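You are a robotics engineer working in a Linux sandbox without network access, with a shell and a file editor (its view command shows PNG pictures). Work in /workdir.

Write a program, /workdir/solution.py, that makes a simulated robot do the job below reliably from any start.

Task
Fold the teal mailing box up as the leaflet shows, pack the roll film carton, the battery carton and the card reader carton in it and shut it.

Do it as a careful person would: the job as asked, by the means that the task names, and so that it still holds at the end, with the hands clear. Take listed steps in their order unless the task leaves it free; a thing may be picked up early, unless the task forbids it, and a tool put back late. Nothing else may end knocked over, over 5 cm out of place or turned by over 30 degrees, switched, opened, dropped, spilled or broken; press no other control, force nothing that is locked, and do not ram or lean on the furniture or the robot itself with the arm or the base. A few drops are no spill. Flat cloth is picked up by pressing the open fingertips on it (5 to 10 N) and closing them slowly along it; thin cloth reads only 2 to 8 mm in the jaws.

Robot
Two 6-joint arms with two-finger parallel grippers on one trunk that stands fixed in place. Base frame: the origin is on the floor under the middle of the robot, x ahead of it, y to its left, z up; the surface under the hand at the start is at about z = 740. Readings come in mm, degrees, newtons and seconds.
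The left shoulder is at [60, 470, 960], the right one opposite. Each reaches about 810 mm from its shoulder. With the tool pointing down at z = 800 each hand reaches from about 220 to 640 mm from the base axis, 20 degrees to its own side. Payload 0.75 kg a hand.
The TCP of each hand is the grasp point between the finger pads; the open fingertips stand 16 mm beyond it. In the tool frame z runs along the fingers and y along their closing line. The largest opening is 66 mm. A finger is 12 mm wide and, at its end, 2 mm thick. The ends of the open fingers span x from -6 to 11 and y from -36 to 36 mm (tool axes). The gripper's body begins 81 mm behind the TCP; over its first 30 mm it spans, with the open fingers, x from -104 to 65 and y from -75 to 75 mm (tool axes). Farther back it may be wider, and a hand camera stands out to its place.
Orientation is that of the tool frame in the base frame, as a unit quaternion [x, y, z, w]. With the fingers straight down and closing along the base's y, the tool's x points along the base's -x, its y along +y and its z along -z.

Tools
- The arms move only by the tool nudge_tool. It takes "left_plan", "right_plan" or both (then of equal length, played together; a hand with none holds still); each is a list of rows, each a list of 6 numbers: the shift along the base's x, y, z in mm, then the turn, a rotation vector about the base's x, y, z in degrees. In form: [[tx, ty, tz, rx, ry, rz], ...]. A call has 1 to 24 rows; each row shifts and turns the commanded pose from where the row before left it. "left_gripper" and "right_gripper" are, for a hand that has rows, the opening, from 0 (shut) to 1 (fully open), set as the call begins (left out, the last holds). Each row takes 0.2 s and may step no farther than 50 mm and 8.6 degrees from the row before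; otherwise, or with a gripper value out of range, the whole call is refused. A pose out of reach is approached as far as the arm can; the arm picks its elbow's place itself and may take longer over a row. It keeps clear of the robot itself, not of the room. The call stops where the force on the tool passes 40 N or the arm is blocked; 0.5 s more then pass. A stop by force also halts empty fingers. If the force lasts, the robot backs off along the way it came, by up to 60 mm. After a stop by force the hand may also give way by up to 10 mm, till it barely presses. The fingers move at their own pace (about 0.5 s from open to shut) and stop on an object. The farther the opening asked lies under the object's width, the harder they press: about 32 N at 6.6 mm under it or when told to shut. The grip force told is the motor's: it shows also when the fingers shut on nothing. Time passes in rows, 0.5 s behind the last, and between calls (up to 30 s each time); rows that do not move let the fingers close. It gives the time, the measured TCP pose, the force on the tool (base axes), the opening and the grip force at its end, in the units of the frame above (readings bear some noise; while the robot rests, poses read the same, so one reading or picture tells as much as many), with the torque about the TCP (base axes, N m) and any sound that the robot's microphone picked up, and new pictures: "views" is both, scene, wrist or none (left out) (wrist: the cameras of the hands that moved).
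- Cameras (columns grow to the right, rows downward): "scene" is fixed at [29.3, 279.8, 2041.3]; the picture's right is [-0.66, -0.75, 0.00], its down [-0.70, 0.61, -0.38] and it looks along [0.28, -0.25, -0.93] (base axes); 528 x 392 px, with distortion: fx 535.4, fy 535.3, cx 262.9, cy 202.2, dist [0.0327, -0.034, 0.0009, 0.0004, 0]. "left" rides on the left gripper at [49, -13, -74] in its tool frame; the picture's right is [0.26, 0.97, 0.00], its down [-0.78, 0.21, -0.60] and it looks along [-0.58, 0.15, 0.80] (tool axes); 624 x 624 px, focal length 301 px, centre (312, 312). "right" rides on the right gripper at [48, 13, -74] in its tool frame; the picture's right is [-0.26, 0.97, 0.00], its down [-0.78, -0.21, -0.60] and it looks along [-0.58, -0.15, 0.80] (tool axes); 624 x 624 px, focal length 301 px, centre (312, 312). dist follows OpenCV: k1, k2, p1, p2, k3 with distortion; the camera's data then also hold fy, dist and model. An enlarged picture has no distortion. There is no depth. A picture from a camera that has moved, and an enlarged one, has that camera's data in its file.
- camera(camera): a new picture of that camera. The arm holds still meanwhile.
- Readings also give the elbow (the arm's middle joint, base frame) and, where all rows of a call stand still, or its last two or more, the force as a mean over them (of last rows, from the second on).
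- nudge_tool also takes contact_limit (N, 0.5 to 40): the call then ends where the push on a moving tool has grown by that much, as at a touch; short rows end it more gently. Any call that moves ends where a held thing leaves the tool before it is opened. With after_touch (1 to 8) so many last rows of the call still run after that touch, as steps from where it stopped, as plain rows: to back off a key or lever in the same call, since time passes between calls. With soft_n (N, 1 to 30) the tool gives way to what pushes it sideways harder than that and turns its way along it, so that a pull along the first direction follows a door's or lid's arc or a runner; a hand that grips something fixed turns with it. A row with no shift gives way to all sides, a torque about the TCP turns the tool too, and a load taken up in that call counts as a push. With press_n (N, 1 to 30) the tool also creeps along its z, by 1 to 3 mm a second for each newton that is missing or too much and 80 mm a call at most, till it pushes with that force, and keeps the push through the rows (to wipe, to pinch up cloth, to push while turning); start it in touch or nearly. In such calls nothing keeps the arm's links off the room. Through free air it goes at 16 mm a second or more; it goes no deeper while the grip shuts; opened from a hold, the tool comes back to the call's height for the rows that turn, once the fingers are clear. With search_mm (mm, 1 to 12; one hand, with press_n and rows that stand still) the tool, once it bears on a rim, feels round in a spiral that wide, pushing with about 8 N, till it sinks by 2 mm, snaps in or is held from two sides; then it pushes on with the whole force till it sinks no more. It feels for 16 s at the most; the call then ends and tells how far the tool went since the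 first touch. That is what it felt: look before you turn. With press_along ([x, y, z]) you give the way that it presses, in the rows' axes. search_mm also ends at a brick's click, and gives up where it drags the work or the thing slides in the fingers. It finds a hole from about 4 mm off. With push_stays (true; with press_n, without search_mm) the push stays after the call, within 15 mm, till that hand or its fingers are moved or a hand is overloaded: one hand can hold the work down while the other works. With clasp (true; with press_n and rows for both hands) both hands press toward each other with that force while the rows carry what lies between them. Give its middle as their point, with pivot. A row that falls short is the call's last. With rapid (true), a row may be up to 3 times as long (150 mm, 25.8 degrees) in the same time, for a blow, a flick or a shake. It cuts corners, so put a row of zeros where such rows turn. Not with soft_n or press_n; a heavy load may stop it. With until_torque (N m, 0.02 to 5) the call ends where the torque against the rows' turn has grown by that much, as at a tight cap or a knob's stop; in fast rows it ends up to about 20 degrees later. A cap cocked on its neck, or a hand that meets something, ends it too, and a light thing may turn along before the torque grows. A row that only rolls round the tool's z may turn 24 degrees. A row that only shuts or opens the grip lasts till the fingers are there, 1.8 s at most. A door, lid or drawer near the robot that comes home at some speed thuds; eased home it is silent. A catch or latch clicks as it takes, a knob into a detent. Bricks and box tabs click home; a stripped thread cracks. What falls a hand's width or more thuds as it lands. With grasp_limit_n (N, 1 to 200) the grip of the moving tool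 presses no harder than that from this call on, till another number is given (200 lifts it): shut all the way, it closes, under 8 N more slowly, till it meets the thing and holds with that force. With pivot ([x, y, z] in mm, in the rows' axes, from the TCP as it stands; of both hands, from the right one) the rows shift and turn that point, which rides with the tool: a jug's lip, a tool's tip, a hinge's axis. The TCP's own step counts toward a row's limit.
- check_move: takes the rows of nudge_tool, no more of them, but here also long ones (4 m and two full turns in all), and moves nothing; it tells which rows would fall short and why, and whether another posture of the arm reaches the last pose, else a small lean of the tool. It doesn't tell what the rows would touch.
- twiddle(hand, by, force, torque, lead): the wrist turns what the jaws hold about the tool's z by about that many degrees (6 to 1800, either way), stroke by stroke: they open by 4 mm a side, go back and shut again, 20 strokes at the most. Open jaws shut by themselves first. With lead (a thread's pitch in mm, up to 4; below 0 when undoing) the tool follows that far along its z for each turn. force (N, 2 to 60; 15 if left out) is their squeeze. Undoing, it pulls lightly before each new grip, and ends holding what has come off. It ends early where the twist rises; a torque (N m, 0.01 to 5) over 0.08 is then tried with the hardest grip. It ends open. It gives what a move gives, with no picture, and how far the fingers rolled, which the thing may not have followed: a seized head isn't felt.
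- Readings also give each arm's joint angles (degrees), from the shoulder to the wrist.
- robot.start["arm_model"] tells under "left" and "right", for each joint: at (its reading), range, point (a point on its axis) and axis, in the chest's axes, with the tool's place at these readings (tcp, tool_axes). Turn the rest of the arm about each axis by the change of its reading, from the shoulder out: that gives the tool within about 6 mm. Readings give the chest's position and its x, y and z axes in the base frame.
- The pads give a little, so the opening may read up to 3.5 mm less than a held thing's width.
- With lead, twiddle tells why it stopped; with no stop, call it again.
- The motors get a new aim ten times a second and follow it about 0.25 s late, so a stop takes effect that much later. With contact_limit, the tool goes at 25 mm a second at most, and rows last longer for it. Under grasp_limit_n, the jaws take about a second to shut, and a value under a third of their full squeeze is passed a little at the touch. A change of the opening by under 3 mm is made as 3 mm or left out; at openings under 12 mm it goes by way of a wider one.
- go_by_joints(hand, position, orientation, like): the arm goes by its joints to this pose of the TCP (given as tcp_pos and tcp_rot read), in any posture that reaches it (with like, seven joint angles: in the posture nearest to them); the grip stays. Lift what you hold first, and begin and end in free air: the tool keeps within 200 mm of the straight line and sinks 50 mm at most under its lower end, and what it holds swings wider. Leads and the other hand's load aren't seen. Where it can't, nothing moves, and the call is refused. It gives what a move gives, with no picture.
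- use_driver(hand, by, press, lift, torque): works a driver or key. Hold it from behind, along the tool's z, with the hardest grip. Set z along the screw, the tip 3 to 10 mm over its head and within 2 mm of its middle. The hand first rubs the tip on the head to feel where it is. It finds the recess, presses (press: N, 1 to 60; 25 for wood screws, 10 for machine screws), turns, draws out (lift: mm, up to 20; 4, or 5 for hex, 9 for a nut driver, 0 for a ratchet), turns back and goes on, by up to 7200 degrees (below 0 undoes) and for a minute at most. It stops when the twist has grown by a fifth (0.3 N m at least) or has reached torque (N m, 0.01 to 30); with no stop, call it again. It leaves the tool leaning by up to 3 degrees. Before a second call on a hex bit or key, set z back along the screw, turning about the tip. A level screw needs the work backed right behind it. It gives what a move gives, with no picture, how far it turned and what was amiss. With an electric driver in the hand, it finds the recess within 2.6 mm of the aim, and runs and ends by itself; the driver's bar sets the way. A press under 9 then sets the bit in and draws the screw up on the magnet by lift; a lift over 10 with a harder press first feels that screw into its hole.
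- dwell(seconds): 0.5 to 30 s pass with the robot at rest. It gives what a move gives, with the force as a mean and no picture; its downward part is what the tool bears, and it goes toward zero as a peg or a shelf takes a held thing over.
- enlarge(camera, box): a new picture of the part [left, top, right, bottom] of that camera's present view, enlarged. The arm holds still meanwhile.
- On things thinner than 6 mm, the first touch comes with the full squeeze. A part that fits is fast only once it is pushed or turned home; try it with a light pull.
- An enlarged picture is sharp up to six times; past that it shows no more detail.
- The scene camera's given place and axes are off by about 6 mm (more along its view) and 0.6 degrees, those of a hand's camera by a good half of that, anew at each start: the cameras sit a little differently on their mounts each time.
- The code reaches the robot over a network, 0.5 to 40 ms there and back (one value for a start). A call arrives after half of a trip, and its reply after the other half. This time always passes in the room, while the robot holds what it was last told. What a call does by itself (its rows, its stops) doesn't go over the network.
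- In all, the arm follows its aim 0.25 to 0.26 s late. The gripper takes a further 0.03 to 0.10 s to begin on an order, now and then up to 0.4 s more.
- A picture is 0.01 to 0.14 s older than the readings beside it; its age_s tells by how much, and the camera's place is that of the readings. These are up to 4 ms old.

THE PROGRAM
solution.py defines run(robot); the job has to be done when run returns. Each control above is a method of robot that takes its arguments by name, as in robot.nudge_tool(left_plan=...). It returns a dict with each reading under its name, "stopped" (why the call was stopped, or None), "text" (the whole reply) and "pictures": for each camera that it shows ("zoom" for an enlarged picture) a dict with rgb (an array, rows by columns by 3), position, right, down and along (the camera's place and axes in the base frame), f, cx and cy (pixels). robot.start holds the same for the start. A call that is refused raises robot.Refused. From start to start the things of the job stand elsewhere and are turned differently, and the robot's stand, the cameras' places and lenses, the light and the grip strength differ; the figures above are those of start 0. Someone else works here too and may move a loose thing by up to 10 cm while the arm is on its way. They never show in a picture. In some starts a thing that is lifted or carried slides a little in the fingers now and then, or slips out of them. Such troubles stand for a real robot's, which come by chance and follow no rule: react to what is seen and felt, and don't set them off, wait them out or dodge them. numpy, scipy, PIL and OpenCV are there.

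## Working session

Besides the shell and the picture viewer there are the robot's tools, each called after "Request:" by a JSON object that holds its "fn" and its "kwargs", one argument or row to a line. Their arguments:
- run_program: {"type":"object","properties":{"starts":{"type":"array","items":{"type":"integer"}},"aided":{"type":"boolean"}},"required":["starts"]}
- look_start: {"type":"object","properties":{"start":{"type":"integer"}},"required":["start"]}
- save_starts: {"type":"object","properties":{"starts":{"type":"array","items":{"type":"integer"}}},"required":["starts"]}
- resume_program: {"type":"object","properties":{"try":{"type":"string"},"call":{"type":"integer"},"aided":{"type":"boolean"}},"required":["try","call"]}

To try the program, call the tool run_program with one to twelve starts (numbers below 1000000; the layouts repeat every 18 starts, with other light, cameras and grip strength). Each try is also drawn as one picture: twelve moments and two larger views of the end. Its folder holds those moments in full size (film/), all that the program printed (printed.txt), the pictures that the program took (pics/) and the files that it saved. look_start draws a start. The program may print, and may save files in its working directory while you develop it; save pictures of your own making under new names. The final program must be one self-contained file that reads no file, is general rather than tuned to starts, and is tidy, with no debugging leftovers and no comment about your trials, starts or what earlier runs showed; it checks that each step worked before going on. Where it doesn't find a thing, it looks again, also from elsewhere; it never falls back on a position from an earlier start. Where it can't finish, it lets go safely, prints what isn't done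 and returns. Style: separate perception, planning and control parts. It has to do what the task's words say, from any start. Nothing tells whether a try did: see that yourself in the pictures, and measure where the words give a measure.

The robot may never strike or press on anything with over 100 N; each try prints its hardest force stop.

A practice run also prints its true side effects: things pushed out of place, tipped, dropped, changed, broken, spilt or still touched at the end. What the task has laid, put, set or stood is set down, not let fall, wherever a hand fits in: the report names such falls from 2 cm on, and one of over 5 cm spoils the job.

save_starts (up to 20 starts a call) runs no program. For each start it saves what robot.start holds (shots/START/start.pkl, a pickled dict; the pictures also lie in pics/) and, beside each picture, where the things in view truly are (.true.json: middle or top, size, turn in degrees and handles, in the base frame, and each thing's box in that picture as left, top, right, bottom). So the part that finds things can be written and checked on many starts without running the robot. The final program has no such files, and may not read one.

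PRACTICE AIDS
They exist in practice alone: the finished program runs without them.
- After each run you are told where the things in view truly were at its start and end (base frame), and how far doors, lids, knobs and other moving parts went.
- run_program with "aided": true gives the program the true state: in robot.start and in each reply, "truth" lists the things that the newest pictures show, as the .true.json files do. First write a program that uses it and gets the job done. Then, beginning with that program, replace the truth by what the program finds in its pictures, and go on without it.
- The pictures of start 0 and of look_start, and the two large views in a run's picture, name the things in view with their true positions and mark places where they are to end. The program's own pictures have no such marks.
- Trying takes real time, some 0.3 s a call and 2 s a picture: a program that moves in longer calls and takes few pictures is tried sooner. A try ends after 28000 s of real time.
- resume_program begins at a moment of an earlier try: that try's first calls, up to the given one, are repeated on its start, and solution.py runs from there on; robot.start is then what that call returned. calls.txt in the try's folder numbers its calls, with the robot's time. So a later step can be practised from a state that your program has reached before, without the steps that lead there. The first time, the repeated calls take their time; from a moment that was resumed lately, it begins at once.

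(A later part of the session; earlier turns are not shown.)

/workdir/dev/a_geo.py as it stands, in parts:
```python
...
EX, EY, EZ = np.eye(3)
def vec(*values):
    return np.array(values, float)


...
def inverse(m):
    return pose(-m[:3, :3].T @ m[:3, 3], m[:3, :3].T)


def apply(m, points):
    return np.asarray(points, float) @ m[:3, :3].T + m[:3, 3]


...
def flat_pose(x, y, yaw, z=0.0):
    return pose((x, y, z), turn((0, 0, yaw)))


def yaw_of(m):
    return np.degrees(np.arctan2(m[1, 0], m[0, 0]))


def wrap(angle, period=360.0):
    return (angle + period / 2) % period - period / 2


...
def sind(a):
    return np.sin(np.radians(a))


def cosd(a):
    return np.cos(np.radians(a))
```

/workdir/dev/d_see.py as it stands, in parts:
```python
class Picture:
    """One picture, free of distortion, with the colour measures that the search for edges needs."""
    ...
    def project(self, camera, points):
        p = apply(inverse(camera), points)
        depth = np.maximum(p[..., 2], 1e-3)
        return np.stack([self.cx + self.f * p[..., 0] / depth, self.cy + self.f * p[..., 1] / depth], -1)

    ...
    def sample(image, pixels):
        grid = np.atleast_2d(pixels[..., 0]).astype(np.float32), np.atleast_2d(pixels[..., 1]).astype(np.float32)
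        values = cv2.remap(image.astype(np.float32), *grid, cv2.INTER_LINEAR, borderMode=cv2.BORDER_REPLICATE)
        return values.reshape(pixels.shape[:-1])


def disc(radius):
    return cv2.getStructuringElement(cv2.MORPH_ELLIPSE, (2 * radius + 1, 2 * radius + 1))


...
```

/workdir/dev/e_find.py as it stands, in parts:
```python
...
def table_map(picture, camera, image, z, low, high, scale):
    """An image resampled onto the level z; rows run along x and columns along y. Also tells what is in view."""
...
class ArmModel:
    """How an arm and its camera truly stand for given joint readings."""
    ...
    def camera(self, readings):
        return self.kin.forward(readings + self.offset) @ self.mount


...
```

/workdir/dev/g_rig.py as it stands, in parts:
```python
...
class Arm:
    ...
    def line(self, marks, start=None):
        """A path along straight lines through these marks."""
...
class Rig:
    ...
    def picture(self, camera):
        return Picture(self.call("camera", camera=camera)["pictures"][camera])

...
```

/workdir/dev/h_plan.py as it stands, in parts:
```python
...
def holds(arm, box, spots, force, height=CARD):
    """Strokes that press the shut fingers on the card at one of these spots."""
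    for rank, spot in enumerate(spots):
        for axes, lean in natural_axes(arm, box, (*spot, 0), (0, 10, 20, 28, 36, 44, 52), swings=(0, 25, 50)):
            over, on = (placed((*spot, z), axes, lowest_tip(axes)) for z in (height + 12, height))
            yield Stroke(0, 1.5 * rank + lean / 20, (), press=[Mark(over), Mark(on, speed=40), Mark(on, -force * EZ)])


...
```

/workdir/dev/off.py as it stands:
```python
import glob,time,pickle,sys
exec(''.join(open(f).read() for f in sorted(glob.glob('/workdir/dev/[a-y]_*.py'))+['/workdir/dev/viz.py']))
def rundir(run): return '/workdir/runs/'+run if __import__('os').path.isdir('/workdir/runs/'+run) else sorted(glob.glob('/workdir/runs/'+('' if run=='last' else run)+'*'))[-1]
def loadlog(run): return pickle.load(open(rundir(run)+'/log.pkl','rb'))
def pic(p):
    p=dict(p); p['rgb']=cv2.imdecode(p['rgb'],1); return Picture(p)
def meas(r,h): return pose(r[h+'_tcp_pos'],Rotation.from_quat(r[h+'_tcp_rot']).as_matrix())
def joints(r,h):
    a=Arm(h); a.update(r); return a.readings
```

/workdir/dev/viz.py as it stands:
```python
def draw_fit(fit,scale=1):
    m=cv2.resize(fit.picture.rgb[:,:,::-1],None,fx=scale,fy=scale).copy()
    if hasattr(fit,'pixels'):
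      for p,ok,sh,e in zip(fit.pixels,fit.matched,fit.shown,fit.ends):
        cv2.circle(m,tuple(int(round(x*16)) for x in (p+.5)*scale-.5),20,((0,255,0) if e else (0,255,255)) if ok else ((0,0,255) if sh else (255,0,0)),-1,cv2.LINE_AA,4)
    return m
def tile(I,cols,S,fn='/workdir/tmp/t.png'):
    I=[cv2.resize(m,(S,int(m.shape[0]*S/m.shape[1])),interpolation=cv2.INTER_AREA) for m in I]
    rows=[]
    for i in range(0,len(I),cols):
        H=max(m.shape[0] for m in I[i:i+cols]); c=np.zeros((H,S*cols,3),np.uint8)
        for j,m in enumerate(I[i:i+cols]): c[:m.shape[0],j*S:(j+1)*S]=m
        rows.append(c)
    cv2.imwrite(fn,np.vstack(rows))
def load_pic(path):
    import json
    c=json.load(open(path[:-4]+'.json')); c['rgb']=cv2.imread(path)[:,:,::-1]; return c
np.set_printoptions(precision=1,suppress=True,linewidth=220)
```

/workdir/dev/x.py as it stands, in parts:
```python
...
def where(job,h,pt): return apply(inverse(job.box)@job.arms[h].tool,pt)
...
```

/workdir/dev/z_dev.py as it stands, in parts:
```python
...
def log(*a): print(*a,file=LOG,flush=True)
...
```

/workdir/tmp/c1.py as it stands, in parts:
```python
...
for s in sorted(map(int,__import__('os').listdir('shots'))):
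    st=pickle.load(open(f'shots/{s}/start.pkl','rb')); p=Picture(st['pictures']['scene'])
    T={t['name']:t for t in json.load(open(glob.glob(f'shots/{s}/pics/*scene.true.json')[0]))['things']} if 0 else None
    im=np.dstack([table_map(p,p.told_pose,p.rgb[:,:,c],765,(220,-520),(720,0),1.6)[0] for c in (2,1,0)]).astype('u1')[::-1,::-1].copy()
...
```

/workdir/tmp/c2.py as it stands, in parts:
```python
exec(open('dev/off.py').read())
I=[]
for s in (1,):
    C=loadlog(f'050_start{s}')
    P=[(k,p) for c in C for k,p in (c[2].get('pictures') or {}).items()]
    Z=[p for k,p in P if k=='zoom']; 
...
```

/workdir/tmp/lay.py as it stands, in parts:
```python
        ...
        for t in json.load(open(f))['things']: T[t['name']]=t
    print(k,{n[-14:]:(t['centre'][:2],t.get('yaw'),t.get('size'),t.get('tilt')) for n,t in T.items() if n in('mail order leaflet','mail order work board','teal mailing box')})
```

View /workdir/tmp/t.png

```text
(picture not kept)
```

```bash
cd /workdir
cat > dev/f_carton.py <<'E'
CARTONS = {"roll film": (75.0, 28.0, 28.0), "battery": (60.0, 42.0, 22.0), "card reader": (68.0, 38.0, 20.0)}
BOARD = 8.0


class Carton:
    """A carton as seen: the pose of the middle of its bottom, its size as it lies, and how clearly it showed."""

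    def __init__(self, name, place, size, clearness):
        self.name, self.place, self.size, self.clearness = name, place, vec(*size), clearness

    def corners(self):
        return apply(self.place, [self.size * corner for corner in product((-0.5, 0.5), (-0.5, 0.5), (0, 1))])


def carton_colour(picture, name, pixels_per_mm):
    """How much each pixel has of the carton's colour (purple, orange or white), its print left out."""
    r, g, b = cv2.split(np.log(picture.rgb.astype(np.float32) + 15))
    if name == "roll film":
        colour = np.clip(b - g, -0.1, 0.5)
    elif name == "battery":
        colour = np.clip(np.minimum(r - b, 3 * (r - g)), 0.1, 1.1) * 0.8
    else:
        colour = 1.5 * (np.minimum(g, b) - 0.5 * np.abs(r - b))
    return cv2.morphologyEx(cv2.GaussianBlur(colour, (0, 0), 0.6), cv2.MORPH_CLOSE, disc(round(2 * pixels_per_mm + 0.4)))


def outline_contrast(picture, camera, colour, name, size, level, places, gap):
    """For each place (x, y, yaw): how much the colour falls off across the carton's outline, on its weakest
    side above all. The white carton's sides lie in shade, so its outline is that of its top."""
    c, s = cosd(places[:, 2]), sind(places[:, 2])
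    axes = np.stack([np.c_[c, s], np.c_[-s, c]])
    sides = []
    for k, sign in product((0, 1), (-1, 1)):
        outward, along = sign * axes[k], axes[1 - k]
        middle = places[:, :2] + outward * size[k] / 2
        in_view = (((camera[:2, 3] - middle) * outward).sum(1) > 0) & (name != "card reader")
        flat = (middle[:, None, None] + along[:, None, None] * (np.linspace(-0.42, 0.42, 7) * size[1 - k])[:, None, None]
                + outward[:, None, None] * vec(-gap, gap)[:, None])
        height = np.broadcast_to((level + size[2] * ~in_view)[:, None, None, None], flat.shape[:-1] + (1,))
        pixels = picture.project(camera, np.concatenate([flat, height], -1))
        values = picture.sample(colour, pixels.reshape(len(places), -1, 2)).reshape(len(places), -1, 2)
        fall = np.clip(values[..., 0] - values[..., 1], -0.3, 0.6) * picture.holds(pixels).all(-1)
        sides.append((np.sqrt(np.abs(fall)) * np.sign(fall)).mean(1))
    return (np.min(sides, 0) + np.mean(sides, 0)) / 2


def fit_carton(picture, camera, colour, name, size, level, place, turns):
    """The carton that fits best near a place (x, y, yaw), the yaw being tried over this range."""
    for gap, step, count, yaws in ((5, 4, 3, np.arange(-turns, turns, 9)), (3, 1.8, 2, np.arange(-6, 7, 3)),
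                                   (1.6, 0.7, 2, np.arange(-3, 3.1, 1))):
        shifts = np.arange(-count, count + 1) * step
        places = place + np.array(list(product(shifts, shifts, yaws)))
        scores = outline_contrast(picture, camera, colour, name, size, level, places, gap)
        place = np.average(places, 0, np.exp((scores - scores.max()) / 0.008))
        place = place if gap < 5 else places[scores.argmax()]
    return Carton(name, flat_pose(*place, level), size, scores.max())


def find_carton(picture, camera, name, low, high, levels, turned_over=False):
    """The carton that shows most clearly between two corners of the table, lying on one of these levels."""
    length, width, height = CARTONS[name]
    middle = np.r_[(low + high) / 2, levels[0]]
    colour = carton_colour(picture, name, picture.f / np.linalg.norm(middle - camera[:3, 3]))
    level_map, in_view = table_map(picture, camera, colour, levels[0] + height, low - 40, high + 40, 3.0)
    blobs = cv2.GaussianBlur(level_map, (0, 0), 3.5) - cv2.dilate(cv2.morphologyEx(level_map, cv2.MORPH_OPEN, disc(10)), disc(1))
    blobs = np.where(in_view, blobs, -1)[13:-13, 13:-13]
    peaks = np.argwhere(blobs == cv2.dilate(blobs, disc(6)))
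    peaks = peaks[np.argsort(-blobs[tuple(peaks.T)])[:12]]
    sizes = {(length, width, height), (length, height, width) if turned_over else (length, width, height)}
    best = max((fit_carton(picture, camera, colour, name, size, levels[0], np.r_[low + 3.0 * peak, 0], 90)
                for peak in peaks for size in sizes), key=lambda carton: carton.clearness)
    found = [best]
    for level in levels[1:]:
        top = best.place[:3, 3] + best.size[2] * EZ
        moved = top + (top - camera[:3, 3]) * (level - levels[0]) / (top[2] - camera[2, 3])
        found.append(fit_carton(picture, camera, colour, name, best.size, level, np.r_[moved[:2], yaw_of(best.place)], 9))
    return max(found, key=lambda carton: carton.clearness)


E
cat > tmp/c3.py <<'E'
exec(open('dev/off.py').read())
import json
def rep(c,t,off=(0,0)):
    d=c.place[:2,3]-t['centre'][:2]-vec(*off); return f"({d[0]:.0f},{d[1]:.0f},{wrap(yaw_of(c.place)-t['yaw'],180):.0f}) z{c.place[2,3]:.0f} c{c.clearness:.2f}"
for s in (1,4,7,10,12,15):
    C=loadlog(f'050_start{s}'); n,st,_=pickle.load(open(rundir(f'050_start{s}')+'/ck_survey.pkl','rb'))
    T={t['name']:t for c in C for t in c[2].get('truth',[])}; off=st['box'][:2,3]-T['teal mailing box']['centre'][:2]
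    p=pic(C[n-1][2]['pictures']['zoom']); t0=time.time()
    print(s,'scene',[rep(find_carton(p,st['scene'],k,vec(220,-460),vec(680,100),[st['box'][2,3]+8]),T[k+' carton'],off) for k in CARTONS],round(time.time()-t0,2))
    W=[c for c in C[n:] if c[2].get('pictures')]; M=ArmModel('right',st['arms']['right']['errors']); o=[]
    for k,c in zip(CARTONS,W):
        p=pic(c[2]['pictures']['right']); cam=M.camera(joints(c[2],'right')); m=vec(*T[k+' carton']['centre'][:2]); z=st['box'][2,3]
        o.append(rep(find_carton(p,cam,k,m-60,m+60,[z+8,z+3,z]),T[k+' carton'],off))
    print('   wrist',o,'table',round(st['box'][2,3],1))
for s in range(18):
    st=pickle.load(open(f'shots/{s}/start.pkl','rb')); p=Picture(st['pictures']['scene'])
    T={t['name']:t for t in json.load(open(glob.glob(f'shots/{s}/pics/*scene.true.json')[0]))['things']}
    print(s,[rep(find_carton(p,p.told_pose,k,vec(220,-460),vec(680,100),[748]),T[k+' carton']) if k+' carton' in T else 'hid c%.2f'%find_carton(p,p.told_pose,k,vec(220,-460),vec(680,100),[748]).clearness for k in CARTONS])
E
python3 tmp/c3.py
```

```text
1 scene ['(-4,17,2) z747 c0.13', '(-4,40,12) z747 c0.21', '(119,69,22) z747 c0.25'] 0.69
   wrist [] table 739.4
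4 scene ['(2,-2,-0) z746 c0.53', '(3,-1,0) z746 c0.65', '(2,-0,0) z746 c0.77'] 0.67
   wrist ['(2,1,0) z741 c0.65', '(2,-2,0) z746 c0.77', '(1,-1,0) z746 c0.77'] table 737.6
7 scene ['(-4,-2,-1) z747 c0.51', '(-4,-4,-1) z747 c0.69', '(-4,-4,-1) z747 c0.68'] 0.68
   wrist ['(-4,-0,-1) z747 c0.69', '(-4,-1,-1) z747 c0.77', '(-4,-2,-1) z747 c0.69'] table 738.8
10 scene ['(1,-0,1) z747 c0.56', '(1,-0,0) z747 c0.70', '(120,-269,62) z747 c0.17'] 0.4
   wrist ['(-1,-1,0) z747 c0.69', '(-1,0,1) z742 c0.77', '(-1,-1,0) z747 c0.75'] table 738.6
12 scene ['(3,-4,-0) z747 c0.55', '(3,-3,-0) z747 c0.72', '(2,-1,-0) z747 c0.77'] 0.41
   wrist ['(3,0,-0) z747 c0.67', '(3,0,-0) z747 c0.73', '(2,0,-0) z747 c0.72'] table 739.4
15 scene ['(2,-0,0) z746 c0.57', '(2,0,-0) z746 c0.70', '(1,1,-0) z746 c0.74'] 0.45
   wrist ['(2,-0,0) z746 c0.65', '(2,1,0) z741 c0.77', '(1,0,0) z741 c0.71'] table 737.9
0 ['(-9,8,2) z748 c0.39', '(-9,8,1) z748 c0.50', '(-9,8,-4) z748 c0.50']
1 ['(2,16,5) z748 c0.10', '(1,36,13) z748 c0.25', '(160,-232,49) z748 c0.24']
2 ['(-17,6,0) z748 c0.40', '(-24,15,-24) z748 c0.14', '(-149,-33,27) z748 c0.28']
3 ['(-2,9,-32) z748 c0.16', '(6,1,1) z748 c0.55', '(-20,-143,11) z748 c0.27']
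4 ['(-4,1,-1) z748 c0.38', '(-4,1,-1) z748 c0.50', '(-312,-135,7) z748 c0.23']
5 ['(-5,2,-32) z748 c0.18', '(2,-6,-1) z748 c0.53', '(0,-5,-0) z748 c0.66']
6 ['(7,14,-33) z748 c0.19', '(14,6,-0) z748 c0.53', '(114,-226,51) z748 c0.37']
7 ['(-3,12,0) z748 c0.39', '(-5,13,0) z748 c0.49', '(137,-197,42) z748 c0.23']
8 ['(-8,10,-27) z748 c0.20', '(3,5,0) z748 c0.58', '(2,5,0) z748 c0.73']
9 ['(3,-10,-2) z748 c0.29', '(2,-12,-0) z748 c0.48', '(178,-113,-60) z748 c0.30']
10 ['(146,56,19) z748 c0.09', '(-4,-10,18) z748 c0.33', '(-115,-82,4) z748 c0.35']
11 ['(4,0,0) z748 c0.35', '(2,-1,-0) z748 c0.54', '(4,-1,8) z748 c0.35']
12 ['(2,-15,1) z748 c0.40', '(2,-13,-0) z748 c0.53', '(5,92,86) z748 c0.29']
13 ['(11,41,6) z748 c0.09', '(20,27,45) z748 c0.25', '(170,-174,90) z748 c0.30']
14 ['(-5,2,3) z748 c0.27', '(-6,-1,-0) z748 c0.54', '(-6,-2,1) z748 c0.70']
15 ['(6,-1,0) z748 c0.39', '(6,0,-0) z748 c0.52', '(-62,-218,4) z748 c0.30']
16 ['(-13,-19,-8) z748 c0.23', '(-15,-21,-7) z748 c0.44', '(278,153,83) z748 c0.30']
17 ['(6,-16,-1) z748 c0.39', '(-6,-17,-30) z748 c0.20', '(-182,242,-2) z748 c0.29']
```

```bash
cd /workdir; python3 - <<'E'
s=open('dev/f_carton.py').read()
i=s.index('def outline_contrast(')
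s=s[:i]+'''def soft_fall(inner, outer):
    fall = np.clip(inner - outer, -0.3, 0.8)
    return np.sign(fall) * np.sqrt(np.abs(fall))


def weakest_counts(sides):
    return (np.min(sides, 0) + np.mean(sides, 0)) / 2


def scan_for_carton(picture, camera, colour, name, size, level, low, high, cell=3.0):
    """For each yaw, the place (x, y, yaw) between two corners of the table at which the colour falls off best
    across all four sides of the carton's outline. The white carton's sides lie in shade, so its outline is that
    of its top; the others' runs along the bottom of the sides in view."""
    half = np.linalg.norm(high - low) / 2 + size[0]
    grid = np.stack(np.meshgrid(*[np.arange(-half, half, cell)] * 2, [0.0], indexing="ij"), -1)[:, :, 0]
    found = []
    for yaw in range(0, 180, 9):
        frame = flat_pose(*(low + high) / 2, yaw, level)
        points, eye = apply(frame, grid), apply(inverse(frame), camera[:3, 3])
        bottom, top = (picture.sample(colour, picture.project(camera, points + z * EZ)) for z in (0, size[2]))
        sides = []
        for k, sign in product((0, 1), (-1, 1)):
            in_view = (sign * (eye[k] - grid[..., k]) > size[k] / 2) & (name != "card reader")
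            shifts = [-sign * round((size[k] / 2 + gap) / cell) for gap in (-4.5, 4.5)]
            fall = soft_fall(*(np.where(in_view, np.roll(bottom, n, k), np.roll(top, n, k)) for n in shifts))
            sides.append(cv2.blur(fall, (round(0.8 * size[1 - k] / cell) | 1, 1)[::1 - 2 * k]))
        wanted = ((points[..., :2] > low) & (points[..., :2] < high)).all(-1) & picture.holds(picture.project(camera, points))
        scores = np.where(wanted, weakest_counts(sides), -1)
        found.append((scores.max(), np.r_[points.reshape(-1, 3)[scores.argmax(), :2], yaw]))
    return [place for _, place in sorted(found, key=lambda entry: -entry[0])]


def outline_contrast(picture, camera, colour, name, size, level, places, gap):
    """The measure of scan_for_carton at any places (x, y, yaw), taken this far (mm) to both sides of the outline."""
    c, s = cosd(places[:, 2]), sind(places[:, 2])
    axes = np.stack([np.c_[c, s], np.c_[-s, c]])
    sides = []
    for k, sign in product((0, 1), (-1, 1)):
        outward, along = sign * axes[k], axes[1 - k]
        middle = places[:, :2] + outward * size[k] / 2
        in_view = (((camera[:2, 3] - middle) * outward).sum(1) > 0) & (name != "card reader")
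        flat = (middle[:, None, None] + along[:, None, None] * (np.linspace(-0.42, 0.42, 9) * size[1 - k])[:, None, None]
                + outward[:, None, None] * vec(-gap, gap)[:, None])
        height = np.broadcast_to((level + size[2] * ~in_view)[:, None, None, None], flat.shape[:-1] + (1,))
        pixels = picture.project(camera, np.concatenate([flat, height], -1))
        values = picture.sample(colour, pixels.reshape(len(places), -1, 2)).reshape(len(places), -1, 2)
        sides.append((soft_fall(values[..., 0], values[..., 1]) * picture.holds(pixels).all(-1)).mean(1))
    return weakest_counts(sides)


def fit_carton(picture, camera, colour, name, size, level, place):
    """The carton that fits best near a place (x, y, yaw)."""
    pixel = np.linalg.norm(np.r_[place[:2], level] - camera[:3, 3]) / picture.f
    for gap, step, turn_by in ((3.0, 2.0, 3.0), (1.5, 1.0, 1.5), (0.7, 0.4, 0.6)):
        places = place + np.array(list(product(range(-2, 3), repeat=3))) * (step, step, turn_by)
        scores = outline_contrast(picture, camera, colour, name, size, level, places, max(gap, 1.2 * pixel))
        place = np.average(places, 0, np.exp((scores - scores.max()) / 0.008))
    return Carton(name, flat_pose(*place, level), size, scores.max())


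def find_carton(picture, camera, name, low, high, levels, turned_over=False):
    """The carton that shows most clearly between two corners of the table, lying on one of these levels."""
    length, width, height = CARTONS[name]
    colour = carton_colour(picture, name, picture.f / np.linalg.norm(np.r_[(low + high) / 2, levels[0]] - camera[:3, 3]))
    sizes = {(length, width, height), (length, height, width) if turned_over else (length, width, height)}
    best = max((fit_carton(picture, camera, colour, name, size, levels[0], place) for size in sizes
                for place in scan_for_carton(picture, camera, colour, name, size, levels[0], low, high)[:4]),
               key=lambda carton: carton.clearness)
    found, top = [best], best.place[:3, 3] + best.size[2] * EZ
    for level in levels[1:]:
        moved = top + (top - camera[:3, 3]) * (level - levels[0]) / (top[2] - camera[2, 3])
        found.append(fit_carton(picture, camera, colour, name, best.size, level, np.r_[moved[:2], yaw_of(best.place)]))
    return max(found, key=lambda carton: carton.clearness)


'''
open('dev/f_carton.py','w').write(s)
E
python3 tmp/c3.py
```

```text
1 scene ['(-0,-0,-1) z747 c0.47', '(-0,-0,-1) z747 c0.60', '(-1,-0,-0) z747 c0.58'] 1.19
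   wrist [] table 739.4
4 scene ['(2,-2,-0) z746 c0.56', '(3,-1,0) z746 c0.69', '(2,-0,0) z746 c0.82'] 1.16
   wrist ['(2,1,0) z741 c0.53', '(2,-2,0) z746 c0.61', '(1,-1,0) z741 c0.77'] table 737.6
7 scene ['(-4,-2,-1) z747 c0.49', '(-4,-4,-1) z747 c0.66', '(-4,-4,-1) z747 c0.67'] 1.16
   wrist ['(-4,-0,-1) z747 c0.60', '(-4,-1,-1) z747 c0.69', '(-4,-2,-1) z747 c0.70'] table 738.8
10 scene ['(1,-0,0) z747 c0.55', '(2,-0,1) z747 c0.67', '(1,0,0) z747 c0.75'] 1.0
   wrist ['(-1,1,0) z742 c0.54', '(-0,-1,0) z747 c0.61', '(-1,-1,0) z747 c0.74'] table 738.6
12 scene ['(3,-4,-0) z747 c0.56', '(3,-2,-0) z747 c0.71', '(2,-1,0) z747 c0.81'] 0.92
   wrist ['(3,0,-0) z747 c0.56', '(3,0,-0) z747 c0.62', '(2,0,-0) z747 c0.69'] table 739.4
15 scene ['(2,-0,-0) z746 c0.57', '(2,0,-0) z746 c0.71', '(1,1,-0) z746 c0.77'] 1.08
   wrist ['(2,2,0) z741 c0.52', '(2,-1,0) z746 c0.60', '(1,-2,0) z746 c0.67'] table 737.9
0 ['(-9,8,2) z748 c0.53', '(-9,9,1) z748 c0.68', '(-9,8,-2) z748 c0.67']
1 ['(7,-6,-1) z748 c0.44', '(8,-6,6) z748 c0.47', '(63,-19,-20) z748 c0.51']
2 ['(-17,6,1) z748 c0.48', '(-11,47,8) z748 c0.23', '(-20,10,0) z748 c0.70']
3 ['(6,1,-0) z748 c0.54', '(6,1,1) z748 c0.69', '(5,0,1) z748 c0.77']
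4 ['(-4,1,-1) z748 c0.51', '(-4,1,-0) z748 c0.66', '(-4,1,-0) z748 c0.75']
5 ['(3,-6,-1) z748 c0.52', '(2,-6,0) z748 c0.68', '(0,-5,1) z748 c0.79']
6 ['(15,5,-1) z748 c0.53', '(14,6,0) z748 c0.68', '(13,6,0) z748 c0.79']
7 ['(-3,12,2) z748 c0.49', '(-5,13,2) z748 c0.61', '(-4,14,1) z748 c0.57']
8 ['(2,4,-0) z748 c0.57', '(3,5,1) z748 c0.69', '(2,5,-0) z748 c0.83']
9 ['(1,-13,-5) z748 c0.46', '(2,-12,-1) z748 c0.65', '(2,-11,-0) z748 c0.77']
10 ['(138,72,-82) z748 c0.12', '(-3,-10,17) z748 c0.46', '(-116,-82,0) z748 c0.45']
11 ['(3,-2,-1) z748 c0.52', '(2,-1,-0) z748 c0.70', '(4,-1,9) z748 c0.43']
12 ['(2,-15,1) z748 c0.53', '(2,-13,-0) z748 c0.69', '(3,-11,-1) z748 c0.74']
13 ['(14,19,1) z748 c0.42', '(19,21,18) z748 c0.48', '(168,-172,-86) z748 c0.49']
14 ['(-6,-2,-1) z748 c0.51', '(-6,-1,-0) z748 c0.68', '(-6,-2,1) z748 c0.83']
15 ['(6,-2,1) z748 c0.53', '(6,1,-0) z748 c0.70', '(7,2,-0) z748 c0.73']
16 ['(-12,-23,1) z748 c0.41', '(-15,-20,-6) z748 c0.60', '(-15,-22,-1) z748 c0.78']
17 ['(6,-16,-1) z748 c0.53', '(-5,-18,-29) z748 c0.29', '(10,-15,11) z748 c0.41']
```

```bash
cd /workdir; cat > tmp/c4.py <<'E'
exec(open('dev/off.py').read())
import json
L={}
for s in range(18):
    T={}
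    for f in glob.glob(f'shots/{s}/pics/*.true.json'):
        for t in json.load(open(f))['things']: T[t['name']]=t
    t=T.get('mail order leaflet'); b=T.get('mail order work board')
    far=max((T[k+' carton'] for k in CARTONS if k+' carton' in T),key=lambda t:t['centre'][0])
    print(s,t and {k:v for k,v in t.items() if k in('centre','size','yaw','tilt')},b and (b['centre'][:2],b['yaw']),far['centre'][:2],far['yaw'])
E
python3 tmp/c4.py; ls tmp/*leaf* 2>/dev/null
```

```text
0 None ([408.0, -290.0], 8.0) [421.0, -374.0] 12.0
1 None None [604.0, -172.0] 100.0
2 None ([493.0, -216.0], -100.0) [577.0, -229.0] -97.0
3 None ([459.0, -291.0], 84.0) [544.0, -299.0] 88.0
4 None None [569.0, -129.0] -79.0
5 {'centre': [633.0, 101.0, 873.0], 'size': [420.0, 193.0, 265.0], 'yaw': -103.0, 'tilt': 0} None [536.0, -252.0] 82.0
6 None ([453.0, -212.0], 81.0) [537.0, -226.0] 85.0
7 None ([417.0, -248.0], -104.0) [500.0, -267.0] -101.0
8 None ([425.0, -135.0], 77.0) [508.0, -153.0] 81.0
9 None ([378.0, -265.0], 85.0) [463.0, -272.0] 89.0
10 None ([470.0, -188.0], -69.0) [549.0, -156.0] -66.0
11 None ([496.0, -153.0], 108.0) [577.0, -126.0] 112.0
12 None ([417.0, -226.0], 0.0) [420.0, -226.0] -5.0
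13 None ([417.0, -158.0], 89.0) [502.0, -159.0] 93.0
14 None ([458.0, -160.0], 99.0) [542.0, -146.0] 103.0
15 None ([413.0, -211.0], -83.0) [498.0, -199.0] -80.0
16 None ([464.0, -164.0], 88.0) [549.0, -167.0] 92.0
17 None ([397.0, -196.0], -88.0) [482.0, -191.0] -85.0
```

```bash
cd /workdir; cat > tmp/c5.py <<'E'
exec(open('dev/off.py').read())
I=[]
for s in (1,4,11,14,15,16,10,7):
    import os
    if os.path.isdir(f'runs/050_start{s}'):
        C=loadlog(f'050_start{s}'); p=pic([c for c in C if c[0]=='camera'][0][2]['pictures']['scene']); cam=pickle.load(open(f'runs/050_start{s}/ck_survey.pkl','rb'))[1]['scene']
    else:
        p=Picture(pickle.load(open(f'shots/{s}/start.pkl','rb'))['pictures']['scene']); cam=p.told_pose
    im=np.dstack([table_map(p,cam,p.rgb[:,:,c],740,(100,-400),(900,600),2.0)[0] for c in (2,1,0)]).astype('u1')[::-1,::-1].copy()
    for x in range(200,900,100): cv2.line(im,(0,(900-x)//2),(500,(900-x)//2),(0,0,255) if x==500 else (255,120,0),1)
    for y in range(-300,600,100): cv2.line(im,((600-y)//2,0),((600-y)//2,400),(0,0,255) if y==0 else (255,120,0),1)
    cv2.putText(im,str(s),(4,20),0,.7,(0,255,255),2); I.append(im)
tile(I,4,440)
E
python3 tmp/c5.py
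```

```text
(no output)
```

View /workdir/tmp/t.png

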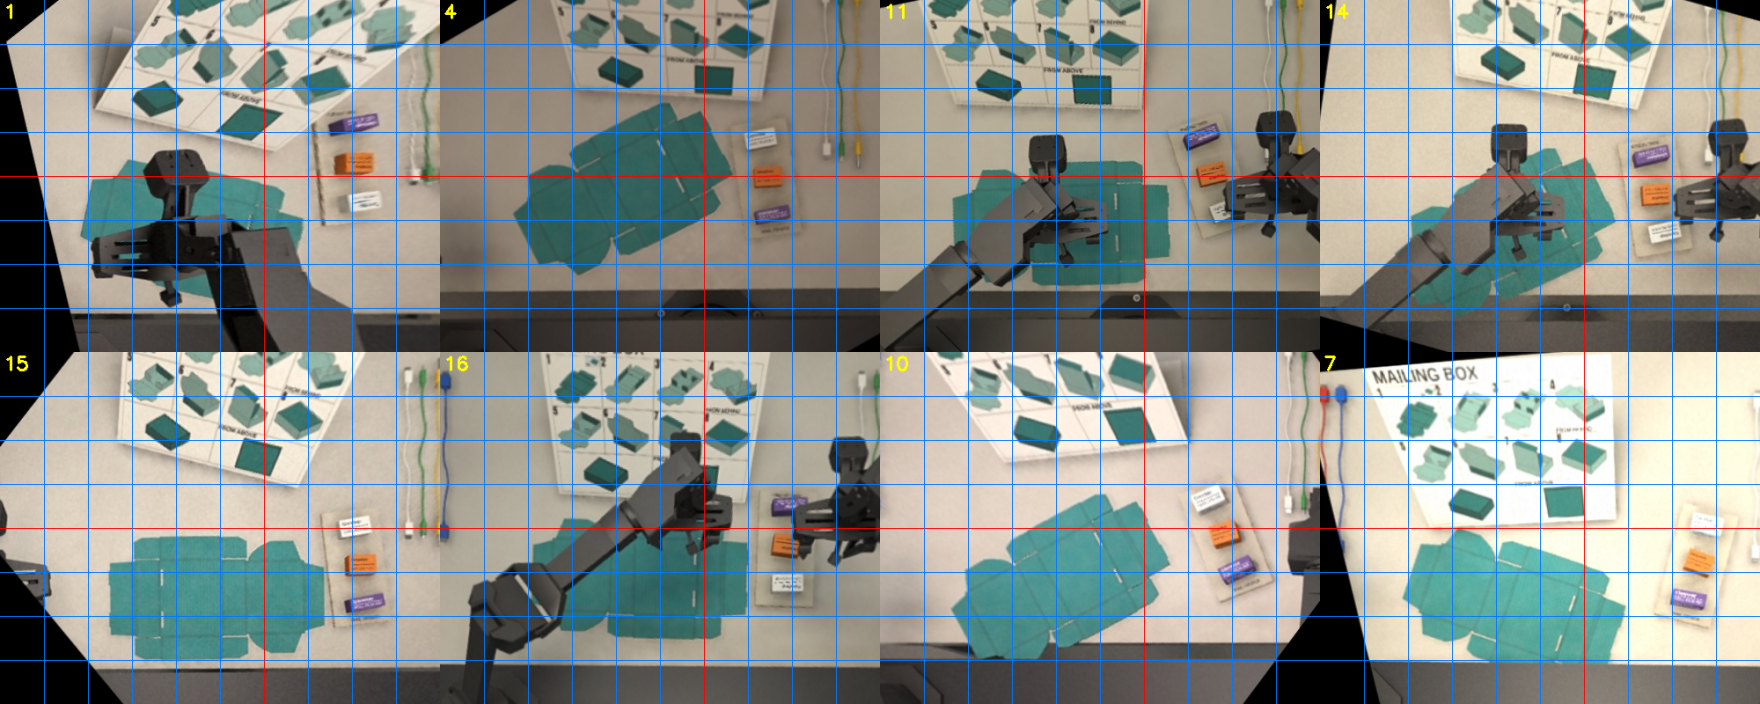

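```bash
cd /workdir; sed -n '/def main/,$p' runs/023_start5/solution.py | grep -v BLOB | cut -c1-200; sed '/CHECKPOINT lifted/q' runs/023_start5/log.txt | sed 's/side[LR]=[0-9]* //g; s/ear[FB][LR]=[0-9]* *//g' | cut -c1-190; sed -n '/def main/,$p' runs/035_start5/solution.py | grep -v BLOB| cut -c1-220;  sed '/CHECKPOINT creased/q' runs/035_start5/log.txt | sed 's/side[LR]=[0-9]* //g; s/ear[FB][LR]=[0-9]* *//g' | cut -c1-190; sed -n '/^def inner_scoops/,/^def inner_c\|^def rolls/p' runs/023_start5/solution.py | head -16
```

```text
def main(job):
    ONLY.extend(['front','top','inner','sideL','earFL'])
    job.lift_inner(); cheat(job); job.look(); job.drag(station(job,310,110,-8)); cheat(job); checkpoint(job,'lifted')
    job.roll_front(); cheat(job); job.look(); checkpoint(job,'rolled')
team right 10.5
#134 hold left tip [-0.1 34.8  4.4] err [ 0.4 -0.5 -0.3] F [ 1.5 -1.2 25.5] o 0.0 TRUE [316.0, 167.0, 741.0]0.0/0 sideL=69
#137 scoop right tip [   2.1 -141.3   58.3] err [-2.9  1.8 -3.1] F [ 0.5 -5.8 -5.5] o 56.8 TRUE [316.0, 167.0, 741.0]0.0/0 front=16 inner=11 top=12
#138 fold0 right tip [   3.7 -130.2   60.2] err [-1.2 -0.7 -2.5] F [ -5.1 -19.1   4.2] o 57.2 TRUE [316.0, 167.0, 741.0]0.0/0 front=20 inner=14 top=17
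#139 fold1 right tip [   3.5 -116.6   58.7] err [-1.5 -2.6 -6.5] F [ -3.3 -17.4   3.7] o 56.6 TRUE [316.0, 167.0, 741.0]0.0/0 front=23 inner=14 top=26
#140 fold2 right tip [  1.7 -98.4  56.1] err [ -3.3  -4.5 -11.4] F [ -4.1 -17.4   2. ] o 56.4 TRUE [316.0, 167.0, 741.0]0.0/0 front=34 inner=11 top=27
#141 fold3 right tip [  4.4 -78.5  45.5] err [ -0.6  -9.  -15. ] F [ -4.1 -19.7   2.6] o 56.4 TRUE [316.0, 167.0, 741.0]0.0/0 front=52 inner=4 top=18
TRUE [316.0, 167.0, 741.0]0.0/0 front=22 top=11
#144 fit scene share 0.89 n 310 box [319.  171.1 739.4] 0.8 front=22 top=11 TRUE [316.0, 167.0, 741.0]0.0/0 front=22 top=11
lags {'left': array([-1. ,  1.7, -0. ]), 'right': array([ 0.1,  1.7, -0. ])}
#151 fit scene share 0.91 n 291 box [309.1 112.2 739.5] -5.6 front=21 top=11 TRUE [306.0, 108.0, 742.0]-6.0/0 front=20 top=11
CHECKPOINT lifted 151
def main(job):
    ONLY.extend(['front','top','inner'])
    hand,stroke,holding=job.team(lambda a:inner_creasings(job.angles),job.holding([(0,20),(0,35),(0,100)]))
    job.hold(job.other(hand),holding); job.reach(hand,stroke)
    stepwise(job,hand,stroke,'press'); stepwise(job,hand,stroke,'fold'); stepwise(job,hand,stroke,'ease')
    job.angles.update(front=10,inner=40,top=8)
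    job.rise(*HANDS); job.look(front=10,inner=15,top=10); cheat(job); checkpoint(job,'creased')
team right 12.0
#153 hold left tip [-0.5 31.3  3.9] err [ 0.   1.2 -0. ] F [ 3.5 -1.5 28. ] o 0.0 TRUE [306.0, 108.0, 741.0]-6.0/0 front=20 top=11
#155 press0 right tip [  -1.1 -190.8   37.4] err [0.1 0.4 1.2] F [1.5 1.9 4. ] o 0.0 TRUE [306.0, 108.0, 741.0]-6.0/0 front=20 top=11
#156 press1 right tip [  -1.2 -179.1   37. ] err [-0.1  0.2  0.9] F [ -5.  -10.4   1.8] o 0.0 TRUE [306.0, 108.0, 741.0]-6.0/0 front=20 top=11
#157 press2 right tip [  -2.6 -178.3   35.3] err [-1.4  1.  -0.8] F [-2.7 -9.7  6.8] o 0.0 TRUE [306.0, 108.0, 741.0]-6.0/0 front=20 top=12
#158 press3 right tip [  -2.4 -184.    10.8] err [-1.2  4.3  5.5] F [  0.2 -15.1  11. ] o 0.0 TRUE [306.0, 109.0, 741.0]-6.0/0 inner=7 top=19
#159 fold0 right tip [  -2.1 -180.6   16.2] err [-1.   5.3  4.7] F [ -4.2 -25.1   4.3] o 0.0 TRUE [306.0, 109.0, 741.0]-6.0/0 inner=10 top=23
#160 fold1 right tip [  -1.6 -174.6   25.1] err [-0.5  6.9  5.7] F [ -4.4 -29.3  13.6] o 0.0 TRUE [306.0, 109.0, 741.0]-6.0/0 inner=15 top=29
#161 fold2 right tip [  -1.9 -168.3   31.1] err [-0.7  5.6  2.9] F [ -4.1 -25.3  14. ] o 0.0 TRUE [306.0, 109.0, 741.0]-6.0/0 inner=24 top=30
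#162 fold3 right tip [  -2.  -159.9   37.1] err [-0.9  4.7  2.1] F [ -3.  -20.2  13.3] o 0.0 TRUE [306.0, 109.0, 741.0]-6.0/0 inner=36 top=30
#163 fold4 right tip [  -2.1 -150.6   40.8] err [-0.9  4.2  1.6] F [ -3.8 -16.6  12.4] o 0.0 TRUE [306.0, 109.0, 741.0]-6.0/0 inner=50 top=27
#164 fold5 right tip [  -2.1 -141.4   41.7] err [-1.   2.9  0.5] F [ -3.3 -14.1  10.8] o 0.0 TRUE [306.0, 109.0, 741.0]-6.0/0 inner=64 top=25
#165 fold6 right tip [  -3.1 -133.5   36.4] err [-2.   0.1 -4.7] F [ -3.2 -13.6   8.4] o 0.0 TRUE [306.0, 109.0, 741.0]-6.0/0 inner=78 top=24
#166 ease0 right tip [  -3.2 -133.2   42.3] err [-2.   0.6  1.3] F [-1.1 -0.6 -4.7] o 0.0 TRUE [306.0, 109.0, 741.0]-6.0/0 front=6 inner=72 top=24
#167 ease1 right tip [  -2.4 -189.6   33.8] err [-1.2  0.8 -0.7] F [ 4. 11. -3.] o 0.0 TRUE [306.0, 109.0, 741.0]-6.0/0 front=8 inner=38 top=14
#169 fit scene share 0.93 n 355 box [310.  112.9 739.5] -5.5 front=7 top=9 inner=44 TRUE [307.0, 109.0, 742.0]-6.0/0 front=8 inner=38 top=14
CHECKPOINT creased 169
def inner_scoops(angles):
    """Strokes that buckle the inner wall up by its end and begin the crease between it and the front wall."""
    for scoop, cost in scoop_choices(crease_frame(angles, "front"), 111.7, (0, -15, 15)):
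        def at(front, top, inner):
            point, into, outward = on_inner_wall(front, top, inner, 52.1, -scoop.along)
            return Mark(placed(point, scoop.axes, scoop.tip), 4 * into - 8 * outward, 80)

        yield Stroke(scoop.OPENING, cost, **scoop.runs(), fold=[at(5, 38, 17), at(0, 60, 17), at(0, 80, 17), at(0, 105, 17)],
                     ease=[Mark(placed((-scoop.along, y, z), scoop.axes, scoop.tip)) for y, z in ((-135, 58), (-178, 62))])


def rolls(angles):
```

```bash
cd /workdir; sed 's/wing[LR]=[0-9]* //g; s/ear[B][LR]=[0-9]* *//g; s/TRUE \[[0-9., ]*\]//' runs/038_start5/log.txt | cut -c1-200
```

```text
team right 7.2
#171 hold left tip [-14.   35.5   4.1] err [-0.5  0.2  0.2] F [-0.2 -1.4 27.1] o 0.0 -6.0/0 front=8 inner=38 earFL=72 sideL=68 earFR=72 sideR=69 top=14
#173 tipped right tip [ 32.  -58.9  64.3] err [-0.3  4.   7.6] F [-6.1 -9.9  8.3] o 65.2 -6.0/0 front=85 inner=61 earFL=109 sideL=68 earFR=109 sideR=68 top=21
#178 press left tip [-37.3  84.2  33. ] err [2.3 0.6 0.4] F [-4.4  4.4 12. ] o 2.0 -6.0/0 front=85 inner=64 earFL=90 sideL=92 earFR=111 sideR=70 top=21
#185 press left tip [41.5 79.6 36.4] err [ 2.4 -2.   3.8] F [-0.2 -1.8 22. ] o 2.0 -5.0/0 front=86 inner=67 earFL=88 earFR=90 sideR=92 top=22
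#191 hold left tip [ 0.4 99.3  3.2] err [ 0.7 -0.7  0.2] F [ 0.4 -1.8 20.8] o 0.0 -5.0/0 front=85 inner=71 earFL=88 earFR=88 sideR=79 top=23
#192 roll0 right tip [ 32.2 -55.5  50. ] err [-0.1  0.4  1.3] F [ -4.7 -12.3   6.2] o 64.8 -5.0/0 front=91 inner=72 earFL=97 earFR=97 sideR=80 top=22
#193 roll1 right tip [ 32.7 -52.4  45.5] err [0.4 2.5 9.8] F [ -7.  -16.7  17. ] o 63.6 -5.0/0 front=92 inner=78 earFL=98 earFR=98 sideR=80 top=20
#194 roll2 right tip [ 33.7 -50.8  32.9] err [1.5 4.5 8.2] F [-0.7 -5.5 10.7] o 54.4 -5.0/0 front=91 inner=97 earFL=92 earFR=92 sideR=82 top=18
#195 roll3 right tip [ 34.  -53.5  30.8] err [ 1.8  3.1 12.8] F [-2.8 -9.  15.2] o 44.4 -5.0/0 front=89 inner=105 earFL=90 earFR=90 sideR=83 top=21
#196 roll4 right tip [ 33.6 -56.3  29.2] err [ 1.3  5.  11.5] F [ -5.3 -13.5   7.5] o 38.8 -5.0/0 front=89 inner=108 earFL=90 earFR=90 sideR=83 top=23
#197 pinched right tip [ 32.3 -59.8  28.5] err [0.  7.7 8.8] F [-3.3 -6.5  2.3] o 32.4 -5.0/0 front=89 inner=111 earFL=90 earFR=90 sideR=84 top=28
CHECKPOINT pinched 198
#199 limited right tip [ 31.9 -65.7  25.7] err [-0.4  1.8  6. ] F [ 0.1 -0.2  9.5] o 21.4 -6.0/0 front=90 inner=117 earFL=90 sideL=86 earFR=90 sideR=86 top=40
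#203 hold left tip [-53.8 -67.8  60.2] err [1.2 0.2 0.2] F [ 1.7 -2.3 11.4] o 0.0 -6.0/1 front=90 inner=119 earFL=90 sideL=88 earFR=90 sideR=88 top=60
#204 press left tip [-53.9 -67.6  59.9] err [ 1.1  0.4 -0.1] F [ 2.  -3.7 17.5] o 0.0 -6.0/1 front=90 inner=119 earFL=90 sideL=88 earFR=90 sideR=88 top=61
8.6
#205 press left tip [-53.9 -67.5  59.8] err [ 1.1  0.5 -0.2] F [ 1.2 -2.3 21.6] o 0.0 -6.0/1 front=90 inner=118 earFL=90 sideL=88 earFR=90 sideR=88 top=62
8.6
#206 press left tip [-54.1 -67.5  59.7] err [ 0.9  0.5 -0.3] F [ 0.9  1.9 24.3] o 0.0 -6.0/1 front=90 inner=116 earFL=90 sideL=88 earFR=90 sideR=88 top=64
8.6
#207 seat right tip [ 31.  -69.7  19. ] err [-1.2 -2.2 -0.6] F [ 1.  -0.2 10. ] o 9.0 -6.0/1 front=90 inner=106 earFL=90 sideL=88 earFR=90 sideR=88 top=74
#208 !! heard: click, click
#208 seat right tip [ 31.  -69.3  18. ] err [-1.3 -1.8 -1.7] F [ -3.2 -11.9  16.8] o 9.0 -6.0/1 front=90 inner=98 earFL=90 sideL=89 earFR=90 sideR=89 top=82
#209 seat right tip [ 29.3 -70.4  11.2] err [-3.  -2.9 -8.5] F [-1.5 -3.5 17. ] o 9.6 -6.0/0 front=90 inner=95 earFL=90 sideL=89 earFR=90 sideR=89 top=86
#210 seat right tip [ 28.4 -71.1   7.6] err [ -3.8  -3.6 -12. ] F [ 1.2 -0.6 -5.9] o 9.2 -7.0/0 front=90 inner=94 earFL=90 sideL=89 earFR=90 sideR=89 top=86
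#219 fit scene share 0.82 n 304 box [309.5 110.6 739.5] -6.3 front=90 top=90 inner=90 sideL=89 earFL=90 sideR=89 earFR=90 -7.0/0 
CHECKPOINT seated 219
real s 147
```

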